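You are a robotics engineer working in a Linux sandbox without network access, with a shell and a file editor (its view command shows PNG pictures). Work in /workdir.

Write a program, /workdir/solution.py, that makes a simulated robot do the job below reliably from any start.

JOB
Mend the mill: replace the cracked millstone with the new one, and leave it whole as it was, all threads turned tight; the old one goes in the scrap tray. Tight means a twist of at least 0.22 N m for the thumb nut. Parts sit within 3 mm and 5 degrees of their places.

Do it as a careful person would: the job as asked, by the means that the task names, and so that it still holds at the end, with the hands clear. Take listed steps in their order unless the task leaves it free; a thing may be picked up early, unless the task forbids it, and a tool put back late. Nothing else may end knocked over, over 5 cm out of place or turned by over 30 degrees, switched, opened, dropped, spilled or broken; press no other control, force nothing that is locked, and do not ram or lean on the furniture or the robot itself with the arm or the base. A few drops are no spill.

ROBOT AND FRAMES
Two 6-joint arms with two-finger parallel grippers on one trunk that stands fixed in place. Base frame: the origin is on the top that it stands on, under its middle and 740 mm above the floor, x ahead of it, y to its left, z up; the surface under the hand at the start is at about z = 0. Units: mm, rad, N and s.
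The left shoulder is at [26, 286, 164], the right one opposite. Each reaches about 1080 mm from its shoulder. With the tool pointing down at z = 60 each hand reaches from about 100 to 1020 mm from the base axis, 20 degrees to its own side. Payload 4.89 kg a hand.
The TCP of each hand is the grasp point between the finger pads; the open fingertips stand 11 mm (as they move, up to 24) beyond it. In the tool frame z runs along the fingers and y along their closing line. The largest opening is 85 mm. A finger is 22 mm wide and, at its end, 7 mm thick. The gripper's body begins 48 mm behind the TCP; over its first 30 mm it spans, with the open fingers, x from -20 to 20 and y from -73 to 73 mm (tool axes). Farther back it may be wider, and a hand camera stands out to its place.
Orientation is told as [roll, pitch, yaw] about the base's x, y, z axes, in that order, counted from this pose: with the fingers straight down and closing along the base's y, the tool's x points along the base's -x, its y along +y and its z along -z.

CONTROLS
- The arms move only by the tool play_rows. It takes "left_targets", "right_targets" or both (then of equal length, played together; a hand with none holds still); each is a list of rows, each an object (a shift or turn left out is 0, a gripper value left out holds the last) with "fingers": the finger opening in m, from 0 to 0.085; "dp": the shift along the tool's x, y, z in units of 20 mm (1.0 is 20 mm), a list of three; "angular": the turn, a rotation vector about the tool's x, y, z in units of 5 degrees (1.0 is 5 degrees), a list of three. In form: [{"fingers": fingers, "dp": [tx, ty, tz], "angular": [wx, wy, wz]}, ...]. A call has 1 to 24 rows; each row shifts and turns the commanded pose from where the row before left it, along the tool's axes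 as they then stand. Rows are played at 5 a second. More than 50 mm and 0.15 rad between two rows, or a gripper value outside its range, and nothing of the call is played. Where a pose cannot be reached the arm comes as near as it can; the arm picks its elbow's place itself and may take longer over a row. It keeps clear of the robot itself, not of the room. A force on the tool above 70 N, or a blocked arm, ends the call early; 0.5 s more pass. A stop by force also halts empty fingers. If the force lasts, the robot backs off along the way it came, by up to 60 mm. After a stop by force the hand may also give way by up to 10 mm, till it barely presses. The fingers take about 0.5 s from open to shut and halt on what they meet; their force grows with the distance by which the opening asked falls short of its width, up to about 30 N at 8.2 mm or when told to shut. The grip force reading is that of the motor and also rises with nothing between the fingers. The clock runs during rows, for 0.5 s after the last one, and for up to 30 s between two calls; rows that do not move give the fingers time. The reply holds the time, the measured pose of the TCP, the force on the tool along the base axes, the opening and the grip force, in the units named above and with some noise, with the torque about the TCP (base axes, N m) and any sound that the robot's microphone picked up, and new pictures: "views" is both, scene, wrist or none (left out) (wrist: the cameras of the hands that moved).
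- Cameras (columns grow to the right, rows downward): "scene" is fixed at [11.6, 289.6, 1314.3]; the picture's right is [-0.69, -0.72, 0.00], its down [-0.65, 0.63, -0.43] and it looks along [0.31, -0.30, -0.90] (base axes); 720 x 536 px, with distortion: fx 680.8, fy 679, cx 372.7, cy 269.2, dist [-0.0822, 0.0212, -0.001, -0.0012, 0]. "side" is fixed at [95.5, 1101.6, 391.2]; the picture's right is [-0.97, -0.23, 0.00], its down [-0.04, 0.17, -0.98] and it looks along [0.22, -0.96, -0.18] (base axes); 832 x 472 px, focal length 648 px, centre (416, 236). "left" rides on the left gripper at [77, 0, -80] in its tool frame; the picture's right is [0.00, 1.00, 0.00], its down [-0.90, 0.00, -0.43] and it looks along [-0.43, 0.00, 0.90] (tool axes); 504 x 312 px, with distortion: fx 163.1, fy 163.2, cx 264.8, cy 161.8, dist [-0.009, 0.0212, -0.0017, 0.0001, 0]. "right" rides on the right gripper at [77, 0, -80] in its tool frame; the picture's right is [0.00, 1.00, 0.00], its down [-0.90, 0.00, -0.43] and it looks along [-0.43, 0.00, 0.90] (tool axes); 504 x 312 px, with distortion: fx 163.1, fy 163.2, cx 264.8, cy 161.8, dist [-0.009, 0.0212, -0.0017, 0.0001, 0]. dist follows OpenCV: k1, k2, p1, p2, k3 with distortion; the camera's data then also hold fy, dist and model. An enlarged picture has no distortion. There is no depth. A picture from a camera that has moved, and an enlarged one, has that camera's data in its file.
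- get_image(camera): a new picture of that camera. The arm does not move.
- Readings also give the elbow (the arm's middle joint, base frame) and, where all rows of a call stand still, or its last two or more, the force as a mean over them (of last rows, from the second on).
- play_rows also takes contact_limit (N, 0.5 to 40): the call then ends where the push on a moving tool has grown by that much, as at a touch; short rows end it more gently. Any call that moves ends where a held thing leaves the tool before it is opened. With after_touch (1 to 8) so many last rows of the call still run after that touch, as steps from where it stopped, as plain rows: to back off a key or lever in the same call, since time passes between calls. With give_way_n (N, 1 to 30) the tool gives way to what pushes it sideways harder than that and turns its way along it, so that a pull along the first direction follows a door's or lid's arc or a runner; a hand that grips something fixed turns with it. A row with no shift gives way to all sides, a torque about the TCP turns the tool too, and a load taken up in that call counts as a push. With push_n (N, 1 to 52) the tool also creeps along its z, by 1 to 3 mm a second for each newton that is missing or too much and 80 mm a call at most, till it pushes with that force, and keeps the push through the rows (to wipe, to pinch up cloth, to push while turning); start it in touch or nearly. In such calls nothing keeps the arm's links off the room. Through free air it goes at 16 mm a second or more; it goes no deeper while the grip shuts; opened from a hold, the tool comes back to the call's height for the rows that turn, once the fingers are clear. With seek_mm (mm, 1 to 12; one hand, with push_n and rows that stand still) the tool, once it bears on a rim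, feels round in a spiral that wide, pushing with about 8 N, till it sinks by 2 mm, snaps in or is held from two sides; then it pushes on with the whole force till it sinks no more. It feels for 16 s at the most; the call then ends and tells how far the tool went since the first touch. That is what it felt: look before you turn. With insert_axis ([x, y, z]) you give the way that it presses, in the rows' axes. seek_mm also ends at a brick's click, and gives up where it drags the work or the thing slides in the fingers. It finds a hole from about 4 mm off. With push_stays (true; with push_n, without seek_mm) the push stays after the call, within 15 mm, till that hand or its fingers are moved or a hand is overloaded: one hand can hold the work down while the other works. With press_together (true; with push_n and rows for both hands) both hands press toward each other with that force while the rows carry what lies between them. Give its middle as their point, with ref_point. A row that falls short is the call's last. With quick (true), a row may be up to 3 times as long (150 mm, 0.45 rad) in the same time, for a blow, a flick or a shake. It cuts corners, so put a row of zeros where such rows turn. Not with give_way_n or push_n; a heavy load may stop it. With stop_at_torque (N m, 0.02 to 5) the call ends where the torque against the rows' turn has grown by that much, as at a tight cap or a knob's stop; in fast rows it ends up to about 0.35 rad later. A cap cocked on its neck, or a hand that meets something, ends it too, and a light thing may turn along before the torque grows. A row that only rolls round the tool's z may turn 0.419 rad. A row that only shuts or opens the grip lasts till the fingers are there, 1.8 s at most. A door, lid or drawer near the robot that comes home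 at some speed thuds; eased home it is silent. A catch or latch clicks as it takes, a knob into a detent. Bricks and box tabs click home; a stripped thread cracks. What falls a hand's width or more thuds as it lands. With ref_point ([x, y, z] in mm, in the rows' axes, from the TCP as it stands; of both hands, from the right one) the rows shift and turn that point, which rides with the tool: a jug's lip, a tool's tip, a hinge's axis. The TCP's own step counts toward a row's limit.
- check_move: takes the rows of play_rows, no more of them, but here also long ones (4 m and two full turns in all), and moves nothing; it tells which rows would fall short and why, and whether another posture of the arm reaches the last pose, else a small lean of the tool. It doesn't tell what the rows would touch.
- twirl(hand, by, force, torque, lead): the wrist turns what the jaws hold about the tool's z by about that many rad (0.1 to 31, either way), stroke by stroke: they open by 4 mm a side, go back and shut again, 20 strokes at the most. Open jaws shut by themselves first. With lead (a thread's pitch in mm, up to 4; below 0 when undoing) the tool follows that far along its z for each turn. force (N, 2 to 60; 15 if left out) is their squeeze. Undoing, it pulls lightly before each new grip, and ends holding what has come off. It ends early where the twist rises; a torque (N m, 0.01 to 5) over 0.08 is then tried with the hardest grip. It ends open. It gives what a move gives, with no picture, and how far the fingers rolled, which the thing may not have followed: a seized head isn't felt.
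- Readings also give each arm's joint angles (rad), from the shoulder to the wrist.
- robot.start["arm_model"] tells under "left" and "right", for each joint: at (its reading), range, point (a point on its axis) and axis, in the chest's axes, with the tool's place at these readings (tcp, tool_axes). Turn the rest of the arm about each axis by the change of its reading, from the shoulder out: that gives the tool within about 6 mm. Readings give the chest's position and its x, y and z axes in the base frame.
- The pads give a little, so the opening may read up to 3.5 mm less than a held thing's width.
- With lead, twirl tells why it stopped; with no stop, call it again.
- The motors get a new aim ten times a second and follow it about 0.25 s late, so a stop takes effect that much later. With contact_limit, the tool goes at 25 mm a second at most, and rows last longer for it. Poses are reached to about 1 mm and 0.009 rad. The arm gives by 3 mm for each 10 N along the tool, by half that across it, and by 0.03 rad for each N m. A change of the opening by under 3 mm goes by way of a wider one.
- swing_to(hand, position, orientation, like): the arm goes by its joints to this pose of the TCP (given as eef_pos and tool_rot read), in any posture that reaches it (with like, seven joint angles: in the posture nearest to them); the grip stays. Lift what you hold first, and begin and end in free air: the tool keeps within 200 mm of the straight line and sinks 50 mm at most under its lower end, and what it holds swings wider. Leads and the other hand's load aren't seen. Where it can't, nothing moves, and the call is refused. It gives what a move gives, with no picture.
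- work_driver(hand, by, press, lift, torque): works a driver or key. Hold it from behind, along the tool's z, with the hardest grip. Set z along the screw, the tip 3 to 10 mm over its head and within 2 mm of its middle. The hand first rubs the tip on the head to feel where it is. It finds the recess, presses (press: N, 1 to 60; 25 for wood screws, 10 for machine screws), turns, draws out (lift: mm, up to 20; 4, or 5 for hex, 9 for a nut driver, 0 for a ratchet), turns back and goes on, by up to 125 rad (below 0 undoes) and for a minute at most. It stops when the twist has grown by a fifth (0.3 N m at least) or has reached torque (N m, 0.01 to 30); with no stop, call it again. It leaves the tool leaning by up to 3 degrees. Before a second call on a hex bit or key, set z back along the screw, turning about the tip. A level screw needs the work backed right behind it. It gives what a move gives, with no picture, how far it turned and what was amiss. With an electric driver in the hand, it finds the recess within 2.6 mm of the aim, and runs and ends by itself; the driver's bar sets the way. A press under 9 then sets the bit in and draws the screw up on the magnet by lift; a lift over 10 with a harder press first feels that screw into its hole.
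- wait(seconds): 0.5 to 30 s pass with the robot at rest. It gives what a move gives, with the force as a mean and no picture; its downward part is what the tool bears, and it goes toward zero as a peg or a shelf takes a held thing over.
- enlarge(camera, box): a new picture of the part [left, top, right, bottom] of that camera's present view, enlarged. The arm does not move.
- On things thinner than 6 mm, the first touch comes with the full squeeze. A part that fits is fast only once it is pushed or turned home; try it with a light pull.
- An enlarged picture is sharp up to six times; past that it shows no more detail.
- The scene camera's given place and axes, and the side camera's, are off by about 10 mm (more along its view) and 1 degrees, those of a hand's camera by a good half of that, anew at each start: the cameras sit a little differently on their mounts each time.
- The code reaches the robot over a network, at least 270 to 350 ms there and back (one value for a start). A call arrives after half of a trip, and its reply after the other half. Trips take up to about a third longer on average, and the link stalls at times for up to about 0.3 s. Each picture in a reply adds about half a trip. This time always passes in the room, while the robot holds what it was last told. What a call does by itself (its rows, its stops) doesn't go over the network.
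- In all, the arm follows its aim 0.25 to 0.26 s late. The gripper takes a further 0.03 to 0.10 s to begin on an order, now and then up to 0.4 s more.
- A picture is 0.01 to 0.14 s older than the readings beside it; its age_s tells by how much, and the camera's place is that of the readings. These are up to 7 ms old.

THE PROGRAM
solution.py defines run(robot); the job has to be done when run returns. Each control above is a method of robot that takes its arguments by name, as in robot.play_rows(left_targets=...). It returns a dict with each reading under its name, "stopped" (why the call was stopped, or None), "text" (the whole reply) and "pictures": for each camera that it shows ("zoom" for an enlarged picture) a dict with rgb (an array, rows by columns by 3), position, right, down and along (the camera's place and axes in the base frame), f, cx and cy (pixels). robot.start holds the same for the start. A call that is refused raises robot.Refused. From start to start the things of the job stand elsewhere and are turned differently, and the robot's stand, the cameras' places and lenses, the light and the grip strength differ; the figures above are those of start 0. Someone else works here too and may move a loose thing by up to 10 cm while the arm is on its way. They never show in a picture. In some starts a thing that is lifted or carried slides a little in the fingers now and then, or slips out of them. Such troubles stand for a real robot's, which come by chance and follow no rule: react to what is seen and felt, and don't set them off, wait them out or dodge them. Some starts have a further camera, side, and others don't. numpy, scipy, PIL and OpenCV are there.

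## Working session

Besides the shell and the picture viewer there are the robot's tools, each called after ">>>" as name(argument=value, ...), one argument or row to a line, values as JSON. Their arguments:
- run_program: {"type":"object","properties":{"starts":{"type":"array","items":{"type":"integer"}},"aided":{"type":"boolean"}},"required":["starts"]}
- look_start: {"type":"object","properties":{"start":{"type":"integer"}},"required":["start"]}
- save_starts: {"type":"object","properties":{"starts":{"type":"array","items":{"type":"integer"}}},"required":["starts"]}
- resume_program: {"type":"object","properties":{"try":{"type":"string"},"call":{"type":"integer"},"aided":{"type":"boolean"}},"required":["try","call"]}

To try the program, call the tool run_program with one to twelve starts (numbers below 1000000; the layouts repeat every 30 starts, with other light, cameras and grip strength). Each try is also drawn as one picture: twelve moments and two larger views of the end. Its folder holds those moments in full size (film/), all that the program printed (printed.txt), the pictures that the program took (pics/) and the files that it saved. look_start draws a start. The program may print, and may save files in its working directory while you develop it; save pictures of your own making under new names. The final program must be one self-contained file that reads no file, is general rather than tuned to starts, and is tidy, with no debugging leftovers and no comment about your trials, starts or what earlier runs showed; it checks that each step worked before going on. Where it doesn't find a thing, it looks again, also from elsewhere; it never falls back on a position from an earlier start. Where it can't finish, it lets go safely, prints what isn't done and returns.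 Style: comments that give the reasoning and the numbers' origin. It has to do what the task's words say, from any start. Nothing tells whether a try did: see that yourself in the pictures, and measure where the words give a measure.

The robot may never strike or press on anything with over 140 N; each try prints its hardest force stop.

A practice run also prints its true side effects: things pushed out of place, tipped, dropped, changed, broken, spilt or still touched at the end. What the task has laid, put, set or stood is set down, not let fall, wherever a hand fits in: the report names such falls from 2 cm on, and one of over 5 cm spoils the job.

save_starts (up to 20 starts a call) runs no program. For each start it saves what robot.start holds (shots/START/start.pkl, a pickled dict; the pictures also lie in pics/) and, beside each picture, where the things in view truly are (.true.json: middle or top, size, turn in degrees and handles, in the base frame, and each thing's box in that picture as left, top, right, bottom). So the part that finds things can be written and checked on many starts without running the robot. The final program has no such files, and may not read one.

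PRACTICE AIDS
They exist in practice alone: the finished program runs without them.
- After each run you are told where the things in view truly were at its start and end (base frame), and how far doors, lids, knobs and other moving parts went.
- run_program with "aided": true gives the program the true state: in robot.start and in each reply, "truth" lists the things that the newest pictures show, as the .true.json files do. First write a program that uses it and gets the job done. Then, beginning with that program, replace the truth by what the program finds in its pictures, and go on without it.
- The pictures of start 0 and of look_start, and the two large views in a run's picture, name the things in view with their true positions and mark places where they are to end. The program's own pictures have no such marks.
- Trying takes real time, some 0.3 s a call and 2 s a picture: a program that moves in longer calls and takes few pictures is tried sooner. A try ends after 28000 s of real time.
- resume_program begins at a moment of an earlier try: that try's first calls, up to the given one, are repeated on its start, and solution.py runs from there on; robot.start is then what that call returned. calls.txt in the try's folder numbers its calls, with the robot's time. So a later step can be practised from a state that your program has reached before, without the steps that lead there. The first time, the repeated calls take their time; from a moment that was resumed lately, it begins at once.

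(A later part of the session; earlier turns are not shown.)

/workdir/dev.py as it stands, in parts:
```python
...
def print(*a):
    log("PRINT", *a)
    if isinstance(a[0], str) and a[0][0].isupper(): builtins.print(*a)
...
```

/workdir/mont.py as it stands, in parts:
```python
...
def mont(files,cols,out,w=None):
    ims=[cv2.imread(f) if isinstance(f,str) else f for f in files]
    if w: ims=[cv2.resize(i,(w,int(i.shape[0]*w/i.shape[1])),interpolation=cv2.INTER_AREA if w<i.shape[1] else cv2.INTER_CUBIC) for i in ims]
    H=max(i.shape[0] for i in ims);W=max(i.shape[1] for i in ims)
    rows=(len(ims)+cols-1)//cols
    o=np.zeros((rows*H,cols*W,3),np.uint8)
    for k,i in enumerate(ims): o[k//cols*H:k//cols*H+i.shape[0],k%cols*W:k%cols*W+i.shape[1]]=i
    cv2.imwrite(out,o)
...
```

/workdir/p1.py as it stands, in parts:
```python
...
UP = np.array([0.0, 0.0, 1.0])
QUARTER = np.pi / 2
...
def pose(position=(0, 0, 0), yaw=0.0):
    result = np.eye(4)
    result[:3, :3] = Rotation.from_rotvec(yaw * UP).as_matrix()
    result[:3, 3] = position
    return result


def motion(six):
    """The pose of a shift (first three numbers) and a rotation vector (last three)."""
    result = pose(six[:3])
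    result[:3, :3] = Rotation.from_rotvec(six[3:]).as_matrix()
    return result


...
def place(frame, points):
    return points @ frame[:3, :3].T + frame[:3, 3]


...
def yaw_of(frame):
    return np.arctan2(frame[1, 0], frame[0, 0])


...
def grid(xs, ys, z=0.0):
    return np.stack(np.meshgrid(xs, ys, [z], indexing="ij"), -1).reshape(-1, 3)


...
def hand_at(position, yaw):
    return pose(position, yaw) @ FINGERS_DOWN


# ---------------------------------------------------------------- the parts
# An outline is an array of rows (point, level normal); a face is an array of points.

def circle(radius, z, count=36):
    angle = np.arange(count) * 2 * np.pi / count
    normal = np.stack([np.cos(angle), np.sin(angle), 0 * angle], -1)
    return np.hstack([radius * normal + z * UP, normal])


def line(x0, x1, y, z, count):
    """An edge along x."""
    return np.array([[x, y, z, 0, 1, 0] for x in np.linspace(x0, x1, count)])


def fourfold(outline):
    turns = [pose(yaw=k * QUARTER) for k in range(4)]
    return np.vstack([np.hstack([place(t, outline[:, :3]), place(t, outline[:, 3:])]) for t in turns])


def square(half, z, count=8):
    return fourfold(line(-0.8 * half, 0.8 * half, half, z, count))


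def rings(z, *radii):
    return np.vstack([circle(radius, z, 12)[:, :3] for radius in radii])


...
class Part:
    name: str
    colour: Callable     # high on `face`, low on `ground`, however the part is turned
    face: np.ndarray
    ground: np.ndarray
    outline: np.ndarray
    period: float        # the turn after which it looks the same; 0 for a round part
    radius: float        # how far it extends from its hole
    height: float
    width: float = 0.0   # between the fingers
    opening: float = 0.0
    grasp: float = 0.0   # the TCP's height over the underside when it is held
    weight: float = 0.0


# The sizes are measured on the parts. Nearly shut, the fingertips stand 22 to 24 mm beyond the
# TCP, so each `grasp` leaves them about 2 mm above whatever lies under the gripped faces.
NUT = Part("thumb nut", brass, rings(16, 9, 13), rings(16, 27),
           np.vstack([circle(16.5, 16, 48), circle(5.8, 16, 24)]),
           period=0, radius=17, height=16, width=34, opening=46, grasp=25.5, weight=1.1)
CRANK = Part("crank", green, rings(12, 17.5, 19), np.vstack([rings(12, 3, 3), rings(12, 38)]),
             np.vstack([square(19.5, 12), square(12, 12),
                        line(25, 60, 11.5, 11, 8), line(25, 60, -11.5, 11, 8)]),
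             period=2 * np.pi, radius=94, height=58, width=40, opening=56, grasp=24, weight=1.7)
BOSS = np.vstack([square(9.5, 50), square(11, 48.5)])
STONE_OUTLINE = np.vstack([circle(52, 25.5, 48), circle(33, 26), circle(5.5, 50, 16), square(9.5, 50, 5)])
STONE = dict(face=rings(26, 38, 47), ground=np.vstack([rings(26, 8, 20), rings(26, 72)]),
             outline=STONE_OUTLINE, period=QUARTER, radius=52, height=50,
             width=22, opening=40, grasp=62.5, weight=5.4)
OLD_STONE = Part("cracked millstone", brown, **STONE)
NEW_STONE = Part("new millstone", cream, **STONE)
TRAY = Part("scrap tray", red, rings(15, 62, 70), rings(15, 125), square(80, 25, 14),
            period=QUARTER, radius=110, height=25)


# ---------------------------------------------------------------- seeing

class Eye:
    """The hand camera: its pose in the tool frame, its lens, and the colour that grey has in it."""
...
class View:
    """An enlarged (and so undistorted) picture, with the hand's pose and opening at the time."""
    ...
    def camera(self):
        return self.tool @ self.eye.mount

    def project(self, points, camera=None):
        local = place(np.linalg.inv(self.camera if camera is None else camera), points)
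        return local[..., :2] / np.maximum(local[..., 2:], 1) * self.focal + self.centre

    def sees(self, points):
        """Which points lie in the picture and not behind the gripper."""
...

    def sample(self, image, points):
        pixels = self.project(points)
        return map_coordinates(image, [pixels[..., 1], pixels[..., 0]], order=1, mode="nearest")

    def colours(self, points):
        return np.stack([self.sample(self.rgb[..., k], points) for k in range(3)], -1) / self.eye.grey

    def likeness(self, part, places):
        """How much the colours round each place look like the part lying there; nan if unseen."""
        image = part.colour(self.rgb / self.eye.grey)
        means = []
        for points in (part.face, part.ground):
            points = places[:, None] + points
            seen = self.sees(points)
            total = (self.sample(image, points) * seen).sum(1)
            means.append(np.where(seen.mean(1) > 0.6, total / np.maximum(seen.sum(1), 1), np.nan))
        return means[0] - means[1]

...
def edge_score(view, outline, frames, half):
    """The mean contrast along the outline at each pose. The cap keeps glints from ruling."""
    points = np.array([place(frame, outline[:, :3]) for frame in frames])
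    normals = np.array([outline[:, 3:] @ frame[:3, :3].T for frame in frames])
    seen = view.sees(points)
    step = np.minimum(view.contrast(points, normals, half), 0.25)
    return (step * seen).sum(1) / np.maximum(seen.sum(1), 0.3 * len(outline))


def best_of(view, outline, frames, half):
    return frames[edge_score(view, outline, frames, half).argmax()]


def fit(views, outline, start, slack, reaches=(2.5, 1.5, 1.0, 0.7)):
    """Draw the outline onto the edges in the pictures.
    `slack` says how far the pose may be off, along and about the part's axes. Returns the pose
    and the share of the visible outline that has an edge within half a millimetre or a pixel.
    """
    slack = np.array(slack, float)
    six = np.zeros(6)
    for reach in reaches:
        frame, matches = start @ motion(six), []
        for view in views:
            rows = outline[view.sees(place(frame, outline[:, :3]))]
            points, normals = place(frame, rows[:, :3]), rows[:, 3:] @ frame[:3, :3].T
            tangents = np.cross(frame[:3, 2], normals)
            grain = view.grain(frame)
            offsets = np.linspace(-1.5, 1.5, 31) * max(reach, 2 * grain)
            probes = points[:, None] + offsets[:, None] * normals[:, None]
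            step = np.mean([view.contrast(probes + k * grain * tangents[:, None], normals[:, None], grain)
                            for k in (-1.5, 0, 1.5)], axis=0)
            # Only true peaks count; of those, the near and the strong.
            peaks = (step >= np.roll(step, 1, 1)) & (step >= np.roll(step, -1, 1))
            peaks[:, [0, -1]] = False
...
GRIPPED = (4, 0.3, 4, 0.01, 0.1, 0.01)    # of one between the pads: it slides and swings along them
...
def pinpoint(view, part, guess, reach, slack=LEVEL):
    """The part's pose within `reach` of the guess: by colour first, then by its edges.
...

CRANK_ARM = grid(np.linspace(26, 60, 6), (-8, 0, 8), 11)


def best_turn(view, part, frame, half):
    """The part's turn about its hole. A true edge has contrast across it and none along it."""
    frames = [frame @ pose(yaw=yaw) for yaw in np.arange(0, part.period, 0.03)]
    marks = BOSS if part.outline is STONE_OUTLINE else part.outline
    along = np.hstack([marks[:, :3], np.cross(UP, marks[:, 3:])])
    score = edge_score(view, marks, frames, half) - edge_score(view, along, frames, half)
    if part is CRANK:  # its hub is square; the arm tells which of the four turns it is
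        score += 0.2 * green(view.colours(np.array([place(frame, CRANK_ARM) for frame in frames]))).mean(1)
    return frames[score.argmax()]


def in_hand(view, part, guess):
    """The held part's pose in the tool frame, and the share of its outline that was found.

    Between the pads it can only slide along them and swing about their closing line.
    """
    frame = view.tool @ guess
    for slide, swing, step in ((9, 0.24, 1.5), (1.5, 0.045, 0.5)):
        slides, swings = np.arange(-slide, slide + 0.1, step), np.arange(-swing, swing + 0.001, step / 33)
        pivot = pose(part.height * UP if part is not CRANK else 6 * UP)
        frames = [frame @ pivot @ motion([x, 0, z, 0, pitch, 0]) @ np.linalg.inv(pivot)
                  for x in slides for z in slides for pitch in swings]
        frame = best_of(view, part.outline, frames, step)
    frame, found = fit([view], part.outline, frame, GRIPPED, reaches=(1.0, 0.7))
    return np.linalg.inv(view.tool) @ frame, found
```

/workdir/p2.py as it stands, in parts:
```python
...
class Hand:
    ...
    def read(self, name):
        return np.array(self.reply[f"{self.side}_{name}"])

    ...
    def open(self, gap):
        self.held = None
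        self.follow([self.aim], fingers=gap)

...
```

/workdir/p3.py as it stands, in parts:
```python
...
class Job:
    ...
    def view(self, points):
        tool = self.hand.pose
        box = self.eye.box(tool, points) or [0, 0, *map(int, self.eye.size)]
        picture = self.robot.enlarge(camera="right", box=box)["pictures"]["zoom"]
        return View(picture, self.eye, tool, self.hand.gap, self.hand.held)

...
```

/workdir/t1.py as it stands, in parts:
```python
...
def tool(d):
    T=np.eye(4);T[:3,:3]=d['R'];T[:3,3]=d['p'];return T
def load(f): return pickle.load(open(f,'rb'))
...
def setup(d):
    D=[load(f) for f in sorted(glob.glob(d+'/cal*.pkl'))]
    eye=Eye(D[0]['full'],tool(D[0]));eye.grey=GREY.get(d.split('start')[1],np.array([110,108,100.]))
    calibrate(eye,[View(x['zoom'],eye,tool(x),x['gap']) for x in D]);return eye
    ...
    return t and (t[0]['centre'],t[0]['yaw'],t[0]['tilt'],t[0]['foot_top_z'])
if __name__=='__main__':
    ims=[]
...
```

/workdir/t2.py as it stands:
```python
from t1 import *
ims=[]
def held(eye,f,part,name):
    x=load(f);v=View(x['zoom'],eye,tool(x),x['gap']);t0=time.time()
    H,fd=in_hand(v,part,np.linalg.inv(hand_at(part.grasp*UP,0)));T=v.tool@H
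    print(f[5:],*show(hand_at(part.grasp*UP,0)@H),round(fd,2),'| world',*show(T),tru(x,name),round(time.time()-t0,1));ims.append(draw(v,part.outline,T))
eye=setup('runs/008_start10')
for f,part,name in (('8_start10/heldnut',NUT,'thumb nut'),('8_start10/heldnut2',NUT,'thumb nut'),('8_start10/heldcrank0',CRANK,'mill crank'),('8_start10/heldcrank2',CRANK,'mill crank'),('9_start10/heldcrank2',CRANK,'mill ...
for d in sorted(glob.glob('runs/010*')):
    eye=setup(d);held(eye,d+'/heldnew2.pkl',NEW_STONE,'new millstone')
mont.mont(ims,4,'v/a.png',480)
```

```bash
cd /workdir; cut -c1-170 runs/012_start0/log.txt | head -120; cat > vw.py <<'E'
import sys,re,glob,pickle,numpy as np,cv2,mont
exec(open('p1.py').read())
PARTS={p.name:p for p in (NUT,CRANK,OLD_STONE,NEW_STONE,TRAY)}
np.set_printoptions(precision=2,suppress=True,linewidth=200)
def lv(d,n):
    x=pickle.load(open(f'{d}/v{n:03d}.pkl','rb'));e=Eye.__new__(Eye);e.mount=x['mount'];e.grey=x['grey']
    v=View(x['pic'],e,x['tool'],x['gap'],PARTS.get(x['load']));v.x=x;return v
def draw(v,outline=None,T=None,label=''):
    im=v.x['pic']['rgb'][...,::-1].copy()
    if T is not None:
        P=place(T,outline[:,:3])
        for q,s in zip(v.project(P),v.sees(P)): cv2.circle(im,tuple(int(round(a)) for a in q*4),5,(255,0,255) if s else (255,255,0),-1,cv2.LINE_AA,2)
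    cv2.putText(im,label,(4,22),0,.8,(0,255,255),2);return im
if __name__=='__main__':
    ims=[]
    for a in sys.argv[1:]:
        if not a[0].isdigit(): d=a;continue
        ims.append(draw(lv(d,int(a)),label=a))
    mont.mont(ims,min(4,len(ims)),'v/a.png')
E
```

```text
 find_mill   [t0 <592.3 -376.9 329.0|-0.1 0.0 0.1> F[-0. -0.  0.] g85.3]
   look_out (<230.0 -150.0 400.0|0.0 0.0 0.0> <230.0 100.0 400.0|0.0 0.0 0.0>)  [t12 <590.8 -377.8 402.2|-0.2 -0.2 0.1> F[ 0.  0. -0.] g85.3]
     ~truth v0 new millstone [324.0, 174.0, 25.0] -154.0 0 [0.0, 50.0]
     ~truth v0 mill crank [371.0, -46.0, 113.0] -90.0 1 [83.0, 143.0]
     ~truth v0 thumb nut [371.0, -10.0, 104.0] -90.0 0 [96.0, 112.0]
     ~truth v0 cracked millstone [371.0, -10.0, 71.0] -90.0 0 [46.0, 96.0]
     ~truth v0 scrap tray [350.0, -218.0, 13.0] -95.0 0 [0.0, 25.0]
   pinpoint v2 nut <370.0 -15.0 96.0|0.0 0.0 0.0> 28 (5 5 5)  -> (<362.0 -10.6 110.0|0.3 0.9 0.0> 1.00 0.96) 
   pinpoint v3 nut <362.0 -10.6 96.0|0.0 0.0 0.0> 28 (5 5 5)  -> (<361.7 -8.7 109.2|0.3 0.8 0.0> 1.00 0.93) 
   pinpoint v4 nut <362.0 -10.6 96.0|0.0 0.0 0.0> 28 (5 5 5)  -> (<369.8 -3.0 106.4|-0.1 -1.0 -0.0> 0.93 0.97) 
   pinpoint v5 nut <362.0 -10.6 96.0|0.0 0.0 0.0> 28 (5 5 5)  -> (<371.1 -15.7 109.5|-0.0 -0.1 0.0> 1.00 0.88) 
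   pinpoint v6 nut <362.0 -10.6 96.0|0.0 0.0 0.0> 28 (5 5 5)  -> (<371.0 -16.5 105.0|-0.9 0.3 -0.0> 0.98 0.92) 
   pinpoint v7 nut <362.0 -10.6 96.0|0.0 0.0 0.0> 28 (5 5 5)  -> (<375.6 -11.9 103.7|0.2 0.1 -0.0> 0.91 0.94) 
   calibrate <370.0 -15.0 96.0|0.0 0.0 0.0>  -> True 
 take_off_nut   [t40 <361.8 -11.3 188.2|0.0 0.0 149.0> F[ 1. -0. -1.] g85.3]
   nut_height 96.00  -> 95.73 
   grip nut  -> None t64 <371.2 -8.7 121.1|0.0 0.2 -122.4> F[ 1.  0. -1.] g33.9
   grip nut  -> None t78 <370.2 -10.0 123.2|0.2 0.4 -122.2> F[ 2. -2.  2.] g33.4
   grip nut  -> None t93 <370.6 -10.0 123.8|-0.2 0.2 -122.9> F[-2.  2. -0.] g32.9
   grip nut  -> None t104 <370.3 -9.9 124.7|-0.1 0.1 -122.5> F[1. 0. 1.] g33.7
   grip nut  -> None t115 <370.7 -9.7 125.7|-0.2 0.0 -122.6> F[0. 0. 1.] g34.0
   grip nut  -> None t130 <370.4 -10.1 128.3|-0.2 0.2 -122.8> F[-0. -1.  1.] g33.3
   feel 10 step=1.20 limit=4 -> True t135 <370.3 -10.0 129.3|-0.1 -0.1 -161.4> F[-2.  4.  1.] g32.7
   grip nut  -> None t146 <370.5 -9.6 127.9|0.0 0.2 -122.4> F[-0.  0.  1.] g33.5
   feel 10 step=1.20 limit=4 -> False t153 <370.9 -9.2 139.0|-0.2 0.3 -161.8> F[-1. -0. -2.] g33.5
   feel 3.50 limit=13.10 -> False t154 <371.3 -9.5 143.5|-0.2 0.3 -161.8> F[-0.  0. -0.] g33.5
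   free_spot nut  -> <215.0 -10.0 0.0|0.0 0.0 -90.1> 
   set_down <215.0 -10.0 0.0|0.0 0.0 -90.1>  [t155 <371.7 -9.6 190.7|-0.2 0.3 -161.8> F[ 1.  0. -1.] g33.5]
     ~truth v9 mill crank [370.0, -49.0, 111.0] -90.0 8 [74.0, 147.0]
     ~truth v9 thumb nut [216.0, -11.0, 70.0] 157.0 0 [62.0, 78.0]
     in_hand v9 nut <-0.0 0.0 25.5|0.0 0.0 0.0>  -> (<1.8 0.2 23.4|0.0 -1.2 -0.0> 0.93) 
     feel -54  -> False t169 <217.4 -10.4 30.5|-0.1 1.2 -0.0> F[ 0.  0. -1.] g33.5
     feel -16 step=1.50 limit=3.55 -> True t171 <217.4 -11.6 25.4|-0.1 1.2 -0.0> F[-1.  1.  0.] g33.5
 take_off_crank   [t172 <217.4 -11.6 25.4|-0.1 1.2 -0.0> F[ 1. -1.  0.] g46.2]
   pick crank <370.4 -9.8 84.0|0.0 0.0 -90.1>  [t172 <217.4 -11.6 25.4|-0.1 1.2 -0.0> F[ 1. -1.  0.] g46.2]
     grip crank  -> None t188 <371.1 -9.9 109.1|0.0 0.2 -90.2> F[0. 1. 0.] g40.0
     feel 31.90 limit=13.70 -> False t191 <371.0 -9.8 140.5|0.0 0.3 -90.2> F[ 1.  1. -2.] g40.0
   free_spot crank  -> <205.0 -90.0 0.0|0.0 0.0 -90.1> 
   set_down <205.0 -90.0 0.0|0.0 0.0 -90.1>  [t192 <368.0 -11.2 190.2|-0.1 0.3 -90.2> F[-0.  0. -2.] g40.0]
     ~truth v10 mill crank [205.0, -132.0, 92.0] -89.0 8 [55.0, 128.0]
     ~truth v10 thumb nut [217.0, -12.0, 8.0] 157.0 0 [0.0, 16.0]
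     in_hand v10 crank <-0.0 0.0 24.0|0.0 0.0 0.0>  -> (<2.9 -0.1 21.5|-0.2 -9.4 0.2> 0.65) 
     feel -54  -> True t202 <206.9 -97.3 44.3|0.1 8.8 -89.7> F[-0.  0. -2.] g40.0
     !! set_down Setback('something is in the way of the crank') t202 <206.9 -97.3 44.3|0.1 8.8 -89.7> F[-0.  0. -2.] g40.0
   !! take_off_crank Setback('something is in the way of the crank') t202 <206.9 -97.3 44.3|0.1 8.8 -89.7> F[-0.  0. -2.] g40.0
 PRINT Could not take off the crank: something is in the way of the crank.
 recover   [t202 <206.9 -97.3 44.3|0.1 8.8 -89.7> F[-0.  0. -2.] g40.0]
 take_off_crank   [t204 <206.2 -99.0 190.4|-0.3 9.3 -89.8> F[ 0.  1. -2.] g40.0]
   free_spot crank  -> <205.0 -90.0 0.0|0.0 0.0 -90.1> 
   set_down <205.0 -90.0 0.0|0.0 0.0 -90.1>  [t204 <206.2 -99.0 190.4|-0.3 9.3 -89.8> F[ 0.  1. -2.] g40.0]
     ~truth v11 mill crank [206.0, -136.0, 81.0] -90.0 12 [41.0, 121.0]
     in_hand v11 crank <2.9 -0.1 21.5|-0.2 -9.4 0.2>  -> (<-0.3 -0.2 23.5|-0.1 1.6 0.2> 0.81) 
     feel -54  -> False t211 <206.0 -90.7 32.0|0.0 -1.8 -89.8> F[ 1. -0. -2.] g40.0
     feel -16 step=1.50 limit=3.85 -> True t214 <206.4 -91.0 23.0|-0.1 -1.9 -89.8> F[ 0.  0. -2.] g40.0
 scrap_old_stone   [t215 <206.4 -90.9 23.0|0.0 -1.9 -89.8> F[ 0. -0. -1.] g56.5]
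   locate cracked  [t215 <206.4 -90.9 23.0|0.0 -1.9 -89.8> F[ 0. -0. -1.] g56.5]
     ~truth v12 mill crank [207.0, -128.0, 29.0] -90.0 0 [0.0, 58.0]
     pinpoint v12 cracked <370.4 -9.8 46.0|0.0 0.0 -90.1> 24  -> (<371.5 -9.7 46.1|-0.1 0.0 90.8> 1.60 0.64) 
   pick cracked <371.5 -9.7 46.1|-0.1 0.0 90.8>  [t221 <370.0 -13.6 151.0|0.0 0.1 -0.1> F[-0.  0.  1.] g85.3]
     grip cracked  -> None t232 <371.1 -9.4 108.3|-0.1 -0.5 0.8> F[-2. -2.  2.] g21.9
     feel 71.20 limit=17.40 -> False t236 <370.6 -10.5 178.7|-0.0 -0.6 0.9> F[ 0. -0. -5.] g21.9
   locate tray  [t237 <369.1 -10.8 190.0|-0.0 -0.6 0.9> F[-0.  1. -6.] g21.9]
     ~truth v13 cracked millstone [351.0, -231.0, 88.0] -90.0 0 [63.0, 113.0]
     pinpoint v13 tray <350.0 -230.0 0.0|0.0 0.0 0.0> 24  -> (<325.4 -249.6 -0.0|0.0 0.0 142.3> -9.00 0.27) 
     pinpoint v14 tray <350.0 -230.0 0.0|0.0 0.0 0.0> 120  -> (<359.8 -141.7 0.0|0.0 -0.0 174.9> 0.18 0.56) 
     pinpoint v15 tray <350.0 -230.0 0.0|0.0 0.0 0.0> 24  -> (<328.7 -250.3 -0.0|0.0 -0.0 66.5> -9.00 0.20) 
     pinpoint v16 tray <350.0 -230.0 0.0|0.0 0.0 0.0> 120  -> (<357.4 -150.2 0.0|-0.0 -0.0 176.7> 0.18 0.61) 
     ~truth v17 cracked millstone [369.0, -198.0, 88.0] -90.0 0 [63.0, 114.0]
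     pinpoint v17 tray <370.0 -195.0 0.0|0.0 0.0 0.0> 24  -> (<350.5 -217.9 -0.0|-0.0 -0.0 84.6> -9.00 0.91) 
     pinpoint v18 tray <370.0 -195.0 0.0|0.0 0.0 0.0> 120  -> (<361.3 -290.7 -0.0|-0.0 -0.0 85.4> 0.19 0.34) 
     ~truth v19 cracked millstone [389.0, -243.0, 86.0] -90.0 0 [61.0, 112.0]
     pinpoint v19 tray <390.0 -240.0 0.0|0.0 0.0 0.0> 24  -> (<364.7 -269.5 -0.0|0.0 -0.0 174.8> -9.00 0.34) 
     ~truth v20 cracked millstone [389.0, -243.0, 87.0] -90.0 0 [61.0, 112.0]
     pinpoint v20 tray <390.0 -240.0 0.0|0.0 0.0 0.0> 120  -> (<381.3 -140.0 -0.0|0.0 0.0 23.8> 0.08 0.35) 
     look_out (<230.0 -150.0 400.0|0.0 0.0 0.0> <230.0 100.0 400.0|0.0 0.0 0.0>)  [t256 <389.8 -242.7 123.7|0.0 -0.2 0.4> F[-1.  0. -6.] g21.9]
       ~truth v21 cracked millstone [230.0, -151.0, 362.0] -90.0 0 [337.0, 388.0]
       ~truth v22 cracked millstone [229.0, 98.0, 358.0] -90.0 0 [332.0, 383.0]
     ~truth v23 cracked millstone [345.0, -223.0, 87.0] -90.0 0 [61.0, 112.0]
     pinpoint v23 tray <345.0 -220.0 0.0|0.0 0.0 0.0> 24  -> (<322.1 -249.1 -0.0|0.0 0.0 151.7> -9.00 0.26) 
     pinpoint v24 tray <345.0 -220.0 0.0|0.0 0.0 0.0> 120  -> (<359.2 -134.6 -0.0|0.0 0.0 89.0> 0.14 0.67) 
     ~truth v25 cracked millstone [380.0, -240.0, 87.0] -90.0 0 [62.0, 113.0]
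     pinpoint v25 tray <380.0 -240.0 0.0|0.0 0.0 0.0> 24  -> (<348.4 -265.5 0.0|-0.0 -0.0 84.7> -9.00 0.31) 
     pinpoint v26 tray <380.0 -240.0 0.0|0.0 0.0 0.0> 120  -> (<367.6 -133.9 0.0|0.0 0.0 174.0> 0.21 0.51) 
     ~truth v27 cracked millstone [379.0, -203.0, 88.0] -90.0 0 [63.0, 113.0]
     pinpoint v27 tray <380.0 -200.0 0.0|0.0 0.0 0.0> 24  -> (<352.3 -221.5 0.0|0.0 0.0 84.8> -9.00 0.74) 
     pinpoint v28 tray <380.0 -200.0 0.0|0.0 0.0 0.0> 120  -> (<360.1 -135.9 0.0|-0.0 -0.0 84.9> 0.11 0.54) 
     look_out (<200.0 0.0 380.0|0.0 0.0 90.0> <330.0 -250.0 400.0|0.0 0.0 -45.8> <330.0 200.0 400.0|0.0 0.0 45.8>)  [t282 <379.1 -203.3 125.3|0.0 -0.2 0.4> F[-1. -0. -5.]
       ~truth v29 cracked millstone [199.0, -3.0, 342.0] 0.0 1 [316.0, 368.0]
       ~truth v30 cracked millstone [330.0, -252.0, 363.0] -136.0 0 [338.0, 389.0]
       ~truth v31 cracked millstone [327.0, 198.0, 359.0] -44.0 1 [333.0, 385.0]
     ~truth v32 cracked millstone [327.0, -211.0, 88.0] -90.0 1 [62.0, 114.0]
     pinpoint v32 tray <330.0 -210.0 0.0|0.0 0.0 0.0> 24  -> (<310.1 -236.1 0.0|-0.0 -0.0 144.2> -9.00 0.23) 
     pinpoint v33 tray <330.0 -210.0 0.0|0.0 0.0 0.0> 120  -> (<337.6 -312.2 -0.0|-0.0 -0.0 165.8> 0.22 0.31) 
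     ~truth v34 cracked millstone [362.0, -183.0, 88.0] -90.0 1 [63.0, 114.0]
     pinpoint v34 tray <360.0 -180.0 0.0|0.0 0.0 0.0> 24  -> (<339.5 -213.6 -0.0|0.0 -0.0 89.7> -9.00 0.57) 
     ~truth v35 cracked millstone [361.0, -183.0, 88.0] -90.0 1 [63.0, 114.0]
     pinpoint v35 tray <360.0 -180.0 0.0|0.0 0.0 0.0> 120  -> (<347.4 -252.7 -0.0|0.0 -0.0 82.0> 0.58 0.25) 
     ~truth v36 cracked millstone [348.0, -254.0, 88.0] -98.0 0 [63.0, 114.0]
     pinpoint v36 tray <347.4 -252.7 -0.0|0.0 -0.0 82.0> 24  -> (<329.7 -272.6 -0.0|-0.0 0.0 153.4> -9.00 0.24) 
     pinpoint v37 tray <347.4 -252.7 -0.0|0.0 -0.0 82.0> 120  -> (<357.0 -174.9 -0.0|0.0 -0.0 174.8> 0.44 0.46) 
     ~truth v38 cracked millstone [356.0, -178.0, 89.0] -95.0 0 [63.0, 114.0]
     pinpoint v38 tray <357.0 -174.9 -0.0|0.0 -0.0 174.8> 24  -> (<340.8 -197.9 -0.0|0.0 0.0 -83.6> -9.00 0.26) 
     pinpoint v39 tray <357.0 -174.9 -0.0|0.0 -0.0 174.8> 120  -> (<340.6 -235.3 -0.0|0.0 0.0 -13.9> 0.73 0.31) 
     ~truth v40 cracked millstone [340.0, -238.0, 88.0] -103.0 0 [63.0, 114.0]
     pinpoint v40 tray <340.6 -235.3 -0.0|0.0 0.0 -13.9> 24  -> (<323.2 -259.2 -0.0|-0.0 0.0 146.6> -9.00 0.32) 
     pinpoint v41 tray <340.6 -235.3 -0.0|0.0 0.0 -13.9> 120  -> (<369.9 -134.7 -0.0|-0.0 0.0 -1.2> 0.31 0.43) 
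     ~truth v42 cracked millstone [276.0, -203.0, 89.0] -90.0 0 [64.0, 115.0]
     pinpoint v42 tray <275.0 -200.0 0.0|0.0 0.0 0.0> 24  -> (<245.3 -223.5 -0.0|-0.0 -0.0 105.4> -9.00 0.29) 
     pinpoint v43 tray <275.0 -200.0 0.0|0.0 0.0 0.0> 120  -> (<288.1 -295.4 0.0|-0.0 0.0 142.0> 0.12 0.22) 
     !! locate Stuck('the scrap tray is nowhere to be seen') t334 <276.2 -203.0 126.5|0.1 -0.1 0.2> F[-1. -1. -6.] g21.9
   !! scrap_old_stone Stuck('the scrap tray is nowhere to be seen') t334 <276.2 -203.0 126.5|0.1 -0.1 0.2> F[-1. -1. -6.] g21.9
 PRINT Stopped: the scrap tray is nowhere to be seen. Not done: put the cracked millstone in the scrap tray, fit the new millstone, fit the crank, screw the thumb nut tig
 END t334 <276.2 -203.0 126.5|0.1 -0.1 0.2> F[-1. -1. -6.] g21.9 <370.4 -9.8 0.0|0.0 0.0 -90.1>
```

```bash
cd /workdir; python3 vw.py runs/012_start0 0 1 10 11 13 14 17 18
```

```text
(no output)
```

View /workdir/v/a.png

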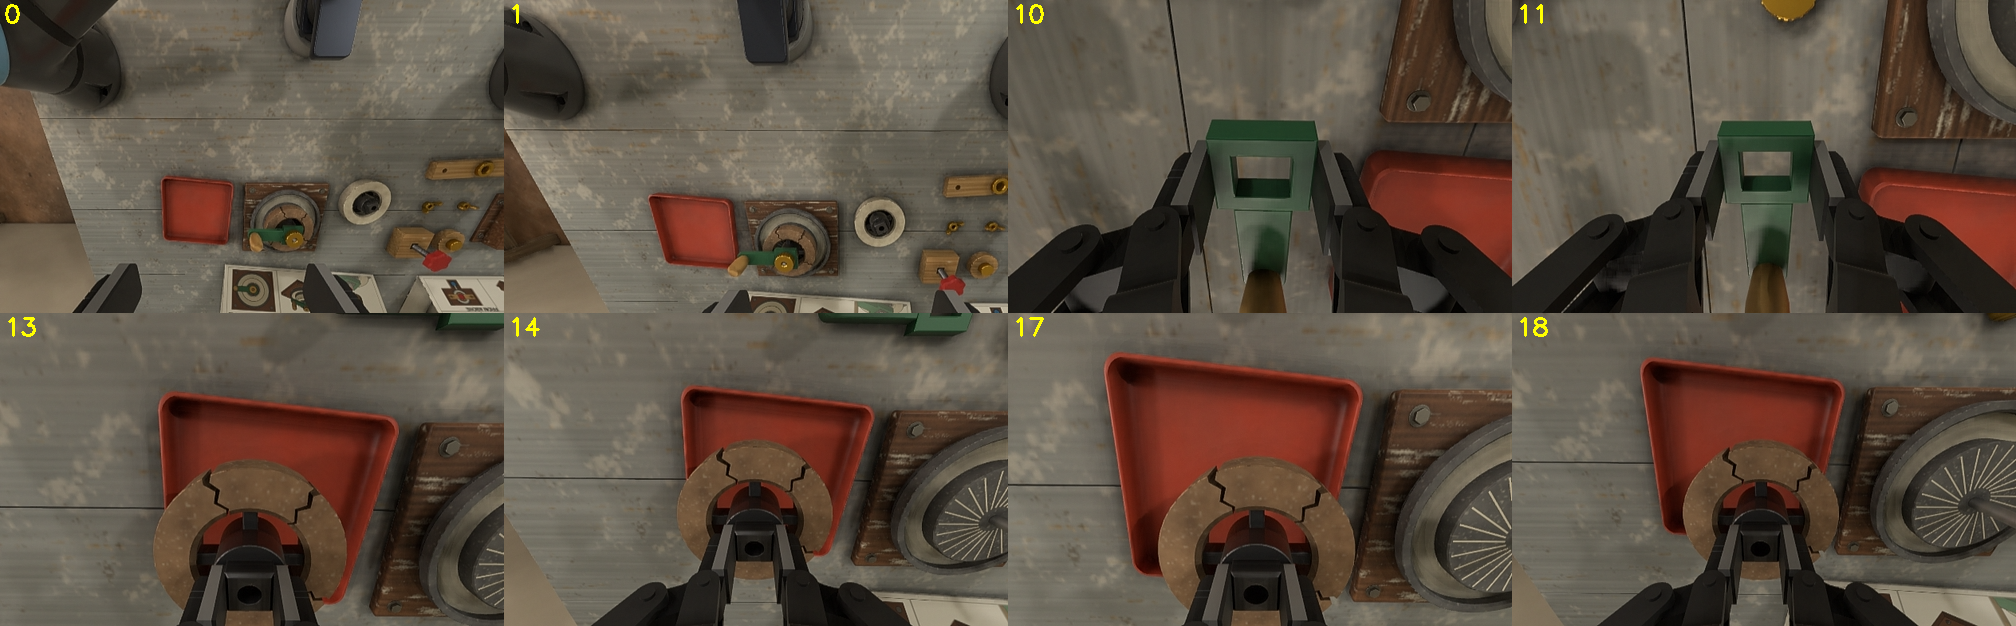

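```bash
cd /workdir; python3 - <<'E'
s=open('p1.py').read()
def rep(a,b,c=1):
    global s
    assert a in s,a
    s=s.replace(a,b)
rep('''# An outline is an array of rows (point, level normal); a face is an array of points.
''','''# An outline is an array of rows (point, level normal). Its rows at z = 0 are the feet of walls,
# which show only from the side that their normal points to.
''')
rep('''def square(half, z, count=8):
    return fourfold(line(-0.8 * half, 0.8 * half, half, z, count))
''','''def square(half, z, count=8, outward=1):
    return fourfold(line(-0.8 * half, 0.8 * half, half, z, count)) * (1, 1, 1, outward, outward, 1)
''')
rep("circle(radius, z, 12)[:, :3]","circle(radius, z, 16)[:, :3]")
rep('''    weight: float = 0.0

''','''    weight: float = 0.0
    marks: np.ndarray = None  # edges that tell its turn
    lobes: np.ndarray = None  # points that have its colour only at the right turn

''')
a=s.index('NUT = Part(');b=s.index('# ---------------------------------------------------------------- seeing')
s=s[:a]+'''NUT = Part("thumb nut", brass, rings(16, 9, 13), rings(16, 27),
           np.vstack([circle(16.5, 16, 48), circle(5.8, 16, 24), circle(16.7, 0, 40)]),
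           period=0, radius=17, height=16, width=34, opening=46, grasp=25.5, weight=1.1)
HUB = np.vstack([square(19.5, 12), square(12, 12), line(25, 62, 11.5, 11, 8), line(25, 62, -11.5, 11, 8)])
CRANK = Part("crank", green, rings(12, 17.5, 19), rings(12, 3, 38),
             np.vstack([HUB, square(20, 0), square(11.5, 0, outward=-1)]),
             period=2 * np.pi, radius=94, height=58, width=40, opening=56, grasp=24, weight=1.7,
             marks=HUB, lobes=grid(np.linspace(26, 60, 6), (-8, 0, 8), 11))
STONE = dict(face=rings(26, 38, 47), ground=rings(26, 8, 20, 72),
             outline=np.vstack([circle(52, 25.5, 48), circle(33, 26), circle(5.5, 50, 16), square(9.5, 50, 5)]),
             period=QUARTER, radius=52, height=50, width=22, opening=40, grasp=62.5, weight=5.4,
             marks=np.vstack([square(9.5, 50), square(11, 48.5)]))
OLD_STONE = Part("cracked millstone", brown, **STONE)
NEW_STONE = Part("new millstone", cream, **STONE)
TRAY = Part("scrap tray", red, rings(25, 68, 77), rings(25, 112, 120), square(80, 25, 14),
            period=QUARTER, radius=110, height=25,
            marks=square(80, 25, 14), lobes=fourfold(line(45, 70, 76, 25, 5))[:, :3])


'''+s[b:]
rep("np.where(seen.mean(1) > 0.6,","np.where(seen.mean(1) > 0.4,")
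rep('''    def sample(self, image, points):''','''    def outline_at(self, outline, frames):
        """The outline's points and normals at each of these poses, and which of them show."""
        frames = np.array(frames)
        normals = outline[:, 3:] @ frames[:, :3, :3].swapaxes(1, 2)
        points = outline[:, :3] @ frames[:, :3, :3].swapaxes(1, 2) + frames[:, None, :3, 3]
        to_lens = self.camera[:3, 3] - points
        facing = (normals * to_lens).sum(-1) > 0.2 * np.linalg.norm(to_lens, axis=-1)
        return points, normals, self.sees(points) & (facing | (outline[:, 2] > 0))

    def sample(self, image, points):''')
rep('''    points = np.array([place(frame, outline[:, :3]) for frame in frames])
    normals = np.array([outline[:, 3:] @ frame[:3, :3].T for frame in frames])
    seen = view.sees(points)
''','''    points, normals, seen = view.outline_at(outline, frames)
''')
rep('''            rows = outline[view.sees(place(frame, outline[:, :3]))]
            points, normals = place(frame, rows[:, :3]), rows[:, 3:] @ frame[:3, :3].T
''','''            points, normals, seen = view.outline_at(outline, [frame])
            rows, points, normals = outline[seen[0]], points[seen], normals[seen]
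''')
a=s.index('CRANK_ARM = ')
s=s[:a]+'''def best_turn(view, part, frame, half):
    """The part's turn about its hole. A true edge has contrast across it and none along it."""
    frames = [frame @ pose(yaw=yaw) for yaw in np.arange(0, part.period, 0.03)]
    along = np.hstack([part.marks[:, :3], np.cross(UP, part.marks[:, 3:])])
    score = edge_score(view, part.marks, frames, half) - edge_score(view, along, frames, half)
    if part.lobes is not None:
        points = np.array([place(frame, part.lobes) for frame in frames])
        seen = view.sees(points)
        score += 0.2 * (part.colour(view.colours(points)) * seen).sum(1) / (seen.sum(1) + 1)
    return frames[score.argmax()]


def in_hand(view, part, guess):
    """The held part's pose in the tool frame, and the share of its outline that was found.

    Between the pads it can only slide along them and swing about their closing line. A swing
    looks much like a slide, so each swing gets its own fit and the sharpest outline wins.
    """
    pivot = pose((part.grasp - 18) * UP)
    slides = np.arange(-10, 10.1, 1.0)
    fits = []
    for swing in np.arange(-0.24, 0.25, 0.06):
        frames = [view.tool @ guess @ pivot @ motion([x, 0, z, 0, swing, 0]) @ np.linalg.inv(pivot)
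                  for x in slides for z in slides]
        fits.append(fit([view], part.outline, best_of(view, part.outline, frames, 1.0), GRIPPED, (1.5, 1.0, 0.7)))
    frame, found = fits[edge_score(view, part.outline, [frame for frame, _ in fits], 0.5).argmax()]
    return np.linalg.inv(view.tool) @ frame, found
'''
rep("lobes=fourfold(line(45, 70, 76, 25, 5))[:, :3]","lobes=fourfold(line(-70, 70, 76, 25, 12))[:, :3]")
open('p1.py','w').write(s)
E
python3 t2.py | grep -v ^cal | cut -c1-200; cat > t3.py <<'E'
from vw import *
import time
d='runs/012_start0'
def show(T): return T[:3,3],Rotation.from_matrix(T[:3,:3]).as_euler('xyz',degrees=True)
for n,p in ((9,NUT),(10,CRANK),(11,CRANK)):
    v=lv(d,n);v.load=None;t=time.time();H,f=in_hand(v,p,np.linalg.inv(hand_at(p.grasp*UP,0)));print(n,*show(v.tool@H),round(f,2),round(time.time()-t,1))
for n in (13,14,17,18,19,20,25,26,32,33,34,35,42,43,0,1):
    v=lv(d,n);T,l,f=pinpoint(v,TRAY,pose([*v.tool[:2,3],0]) if n>1 else pose([350,-230,0]),24 if n in(13,17,0,1) else 120);print(n,v.tool[:2,3],*show(T),round(l,2),round(f,2))
E
python3 t3.py
```

```text
008_start10/heldnut.pkl [ 0.46 -0.22 -1.03] [-0.18  0.57 -0.  ] 0.99 | world [371.46 -10.02 149.57] [-0.18  0.57  0.11] ([372.0, -10.0, 157.0], -166.0, 0, [149.0, 165.0]) 1.2
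008_start10/heldnut2.pkl [ 0.54 -0.18  0.51] [ 0.11 -1.62 -0.  ] 0.94 | world [372.76  -9.06 120.51] [   0.4    -1.39 -165.59] ([373.0, -9.0, 128.0], 29.0, 1, [120.0, 137.0]) 1.2
008_start10/heldcrank0.pkl [ 0.57 -0.34  1.16] [-0.06  4.56 -0.62] 0.86 | world [370.1  -11.18 116.05] [  0.05   4.79 -90.68] ([370.0, -49.0, 141.0], -90.0, 8, [105.0, 178.0]) 1.3
008_start10/heldcrank2.pkl [ 2.36 -0.26  0.33] [-0.01 -0.45 -0.18] 0.93 | world [370.28 -12.61 101.83] [  0.1   -0.57 -90.3 ] ([370.0, -48.0, 132.0], -90.0, 0, [103.0, 161.0]) 1.2
009_start10/heldcrank2.pkl [ 2.58 -0.18 -0.87] [ 0.36 -2.77  0.21] 0.82 | world [369.52 -12.71 101.02] [  0.13  -2.59 -89.85] ([369.0, -47.0, 130.0], -90.0, 0, [101.0, 160.0]) 1.3
008_start10/heldold.pkl [-0.5  -0.14 -0.46] [ 0.17  0.35 -0.06] 0.93 | world [370.52 -12.33 126.94] [ 0.45  0.24 -0.05] ([370.0, -12.0, 152.0], -90.0, 0, [126.0, 177.0]) 1.4
010_start1/heldnew2.pkl [-0.98 -0.18  0.99] [ 0.07  0.39 -0.13] 0.87 | world [269.87  38.44 167.59] [-0.1   0.62 -0.24] ([270.0, 38.0, 192.0], 0.0, 0, [167.0, 218.0]) 1.2
010_start11/heldnew2.pkl [-0.79 -0.28 -0.72] [-0.14  0.3  -0.11] 0.88 | world [319.21  38.59 165.78] [-0.25  0.3  -0.11] ([319.0, 39.0, 192.0], -180.0, 0, [166.0, 217.0]) 1.4
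010_start17/heldnew2.pkl [-0.16 -0.19 -0.21] [ 0.23  0.11 -0.02] 0.96 | world [ 370.75 -211.79  166.59] [ 0.23  0.28 -0.13] ([371.0, -212.0, 192.0], 90.0, 0, [167.0, 217.0]) 1.5
010_start20/heldnew2.pkl [-0.67 -0.08  2.06] [ 0.    0.08 -0.02] 0.91 | world [318.53  36.84 168.16] [ 0.12  0.08 -0.25] ([319.0, 37.0, 191.0], 0.0, 0, [166.0, 216.0]) 1.2
010_start3/heldnew2.pkl [-0.99 -0.23 -4.64] [-0.48 -1.07 -0.05] 0.96 | world [319.58  38.91 162.26] [-0.36 -1.3  -0.17] ([319.0, 40.0, 186.0], 90.0, 2, [160.0, 212.0]) 1.2
010_start7/heldnew2.pkl [-0.51 -0.37  0.87] [-0.38 -0.17 -0.17] 0.86 | world [371.42  -9.32 167.48] [-0.61 -0.11 -0.34] ([371.0, -9.0, 192.0], -90.0, 0, [166.0, 217.0]) 1.5
9 [215.05 -10.8   62.41] [-0.19 -0.44  0.  ] 1.0 1.4
10 [204.71 -91.78  66.97] [  0.48   7.36 -90.26] 0.83 1.7
11 [205.61 -95.52  59.17] [  0.08   8.2  -89.61] 0.84 1.4
13 [ 351.5 -231. ] [ 352.74 -218.79   -0.02] [-0.01  0.01 84.69] 1.0 0.94
14 [ 351.5 -231. ] [ 352.84 -218.8    -0.01] [-0.01  0.01 84.69] 1.0 1.0
17 [ 369.5 -197.7] [ 350.48 -217.93   -0.01] [-0.02 -0.01 84.64] 1.0 0.91
18 [ 369.5 -197.7] [ 353.2  -218.1    -0.01] [ -0.     0.01 174.74] 1.0 0.89
19 [ 389.8 -242.7] [ 350.04 -218.15   -0.03] [  0.01   0.01 174.63] 1.0 0.82
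20 [ 389.8 -242.7] [ 350.16 -218.1    -0.02] [  0.01   0.01 174.63] 1.0 0.97
25 [ 380.8 -239.6] [ 352.73 -218.4    -0.02] [-0.01  0.01 84.78] 0.99 0.92
26 [ 380.8 -239.6] [ 352.93 -218.28   -0.02] [-0.01  0.01 84.73] 0.99 1.0
32 [ 327.5 -210.7] [ 341.28 -217.07   -0.01] [-0.01 -0.   84.67] 0.76 0.48
33 [ 327.5 -210.7] [ 345.11 -215.44   -0.  ] [-0.01  0.   84.26] 0.76 0.64
34 [ 362.2 -182.9] [ 350.03 -217.61   -0.01] [-0.01 -0.01 84.68] 1.0 0.79
35 [ 362.2 -182.9] [ 353.14 -215.72    0.  ] [-0.01 -0.   84.7 ] 1.0 0.85
42 [ 276.2 -203. ] [ 301.78 -236.38   -0.  ] [  0.    -0.   146.61] 0.15 0.28
43 [ 276.2 -203. ] [ 288.38 -220.85    0.  ] [-0.   -0.    8.68] 0.13 0.25
0 [ 228.9 -151.4] [ 349.16 -221.53   -0.  ] [ 0.02  0.   84.5 ] 1.0 1.0
1 [228.8 101.6] [ 345.81 -226.01    0.01] [  0.03   0.01 174.4 ] 1.0 0.77
```

```bash
cd /workdir; cat > t4.py <<'E'
from t1 import *
eye=setup('runs/008_start10');ims=[]
def big(v,outline,T,c,half):
    im=cv2.resize(v.raw[...,::-1],None,fx=4,fy=4,interpolation=cv2.INTER_CUBIC)
    P,N,S=v.outline_at(outline,[T])
    for q,s in zip(v.project(P[0]),S[0]):
        if s: cv2.circle(im,tuple(int(round(a)) for a in (q*4+1.5)*4),6,(255,0,255),-1,cv2.LINE_AA,2)
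    u,w=(v.project(place(T,np.array(c)))*4).astype(int);w=min(max(w,400),848)
    return im[w-400:w+400,u-half:u+half]
x=load('runs/008_start10/tablecrank.pkl');v=View(x['zoom'],eye,tool(x),x['gap']);v.raw=x['zoom']['rgb']
T,l,f=pinpoint(v,CRANK,pose([190,-40,0]),20);print(*show(T));ims.append(big(v,CRANK.outline,T,[10.,0,12],320))
for fn in ('008_start10/heldcrank2','009_start10/heldcrank2'):
    x=load(f'runs/{fn}.pkl');v=View(x['zoom'],eye,tool(x),x['gap']);v.raw=x['zoom']['rgb']
    H,fd=in_hand(v,CRANK,np.linalg.inv(hand_at(24*UP,0)));T=v.tool@H;T,f=fit([v],CRANK.outline,pose(T[:3,3],yaw_of(T)),(3,3,3,.001,.001,.01));print(*show(T),f);ims.append(big(v,CRANK.outline,T,[10.,0,12],340))
mont.mont(ims,3,'v/a.png')
E
python3 t4.py
```

```text
cal [-2.12  1.4   5.32] [-0.63  0.34  0.95] [370.6  -10.12] rms 0.12716954369812913
[189.72 -40.14   0.01] [ -0.    -0.01 -90.47]
[370.25 -12.58 101.71] [ -0.    -0.   -90.41] 0.9156626506024096
[369.44 -11.59 100.93] [  0.     0.   -89.82] 0.7590361445783133
```

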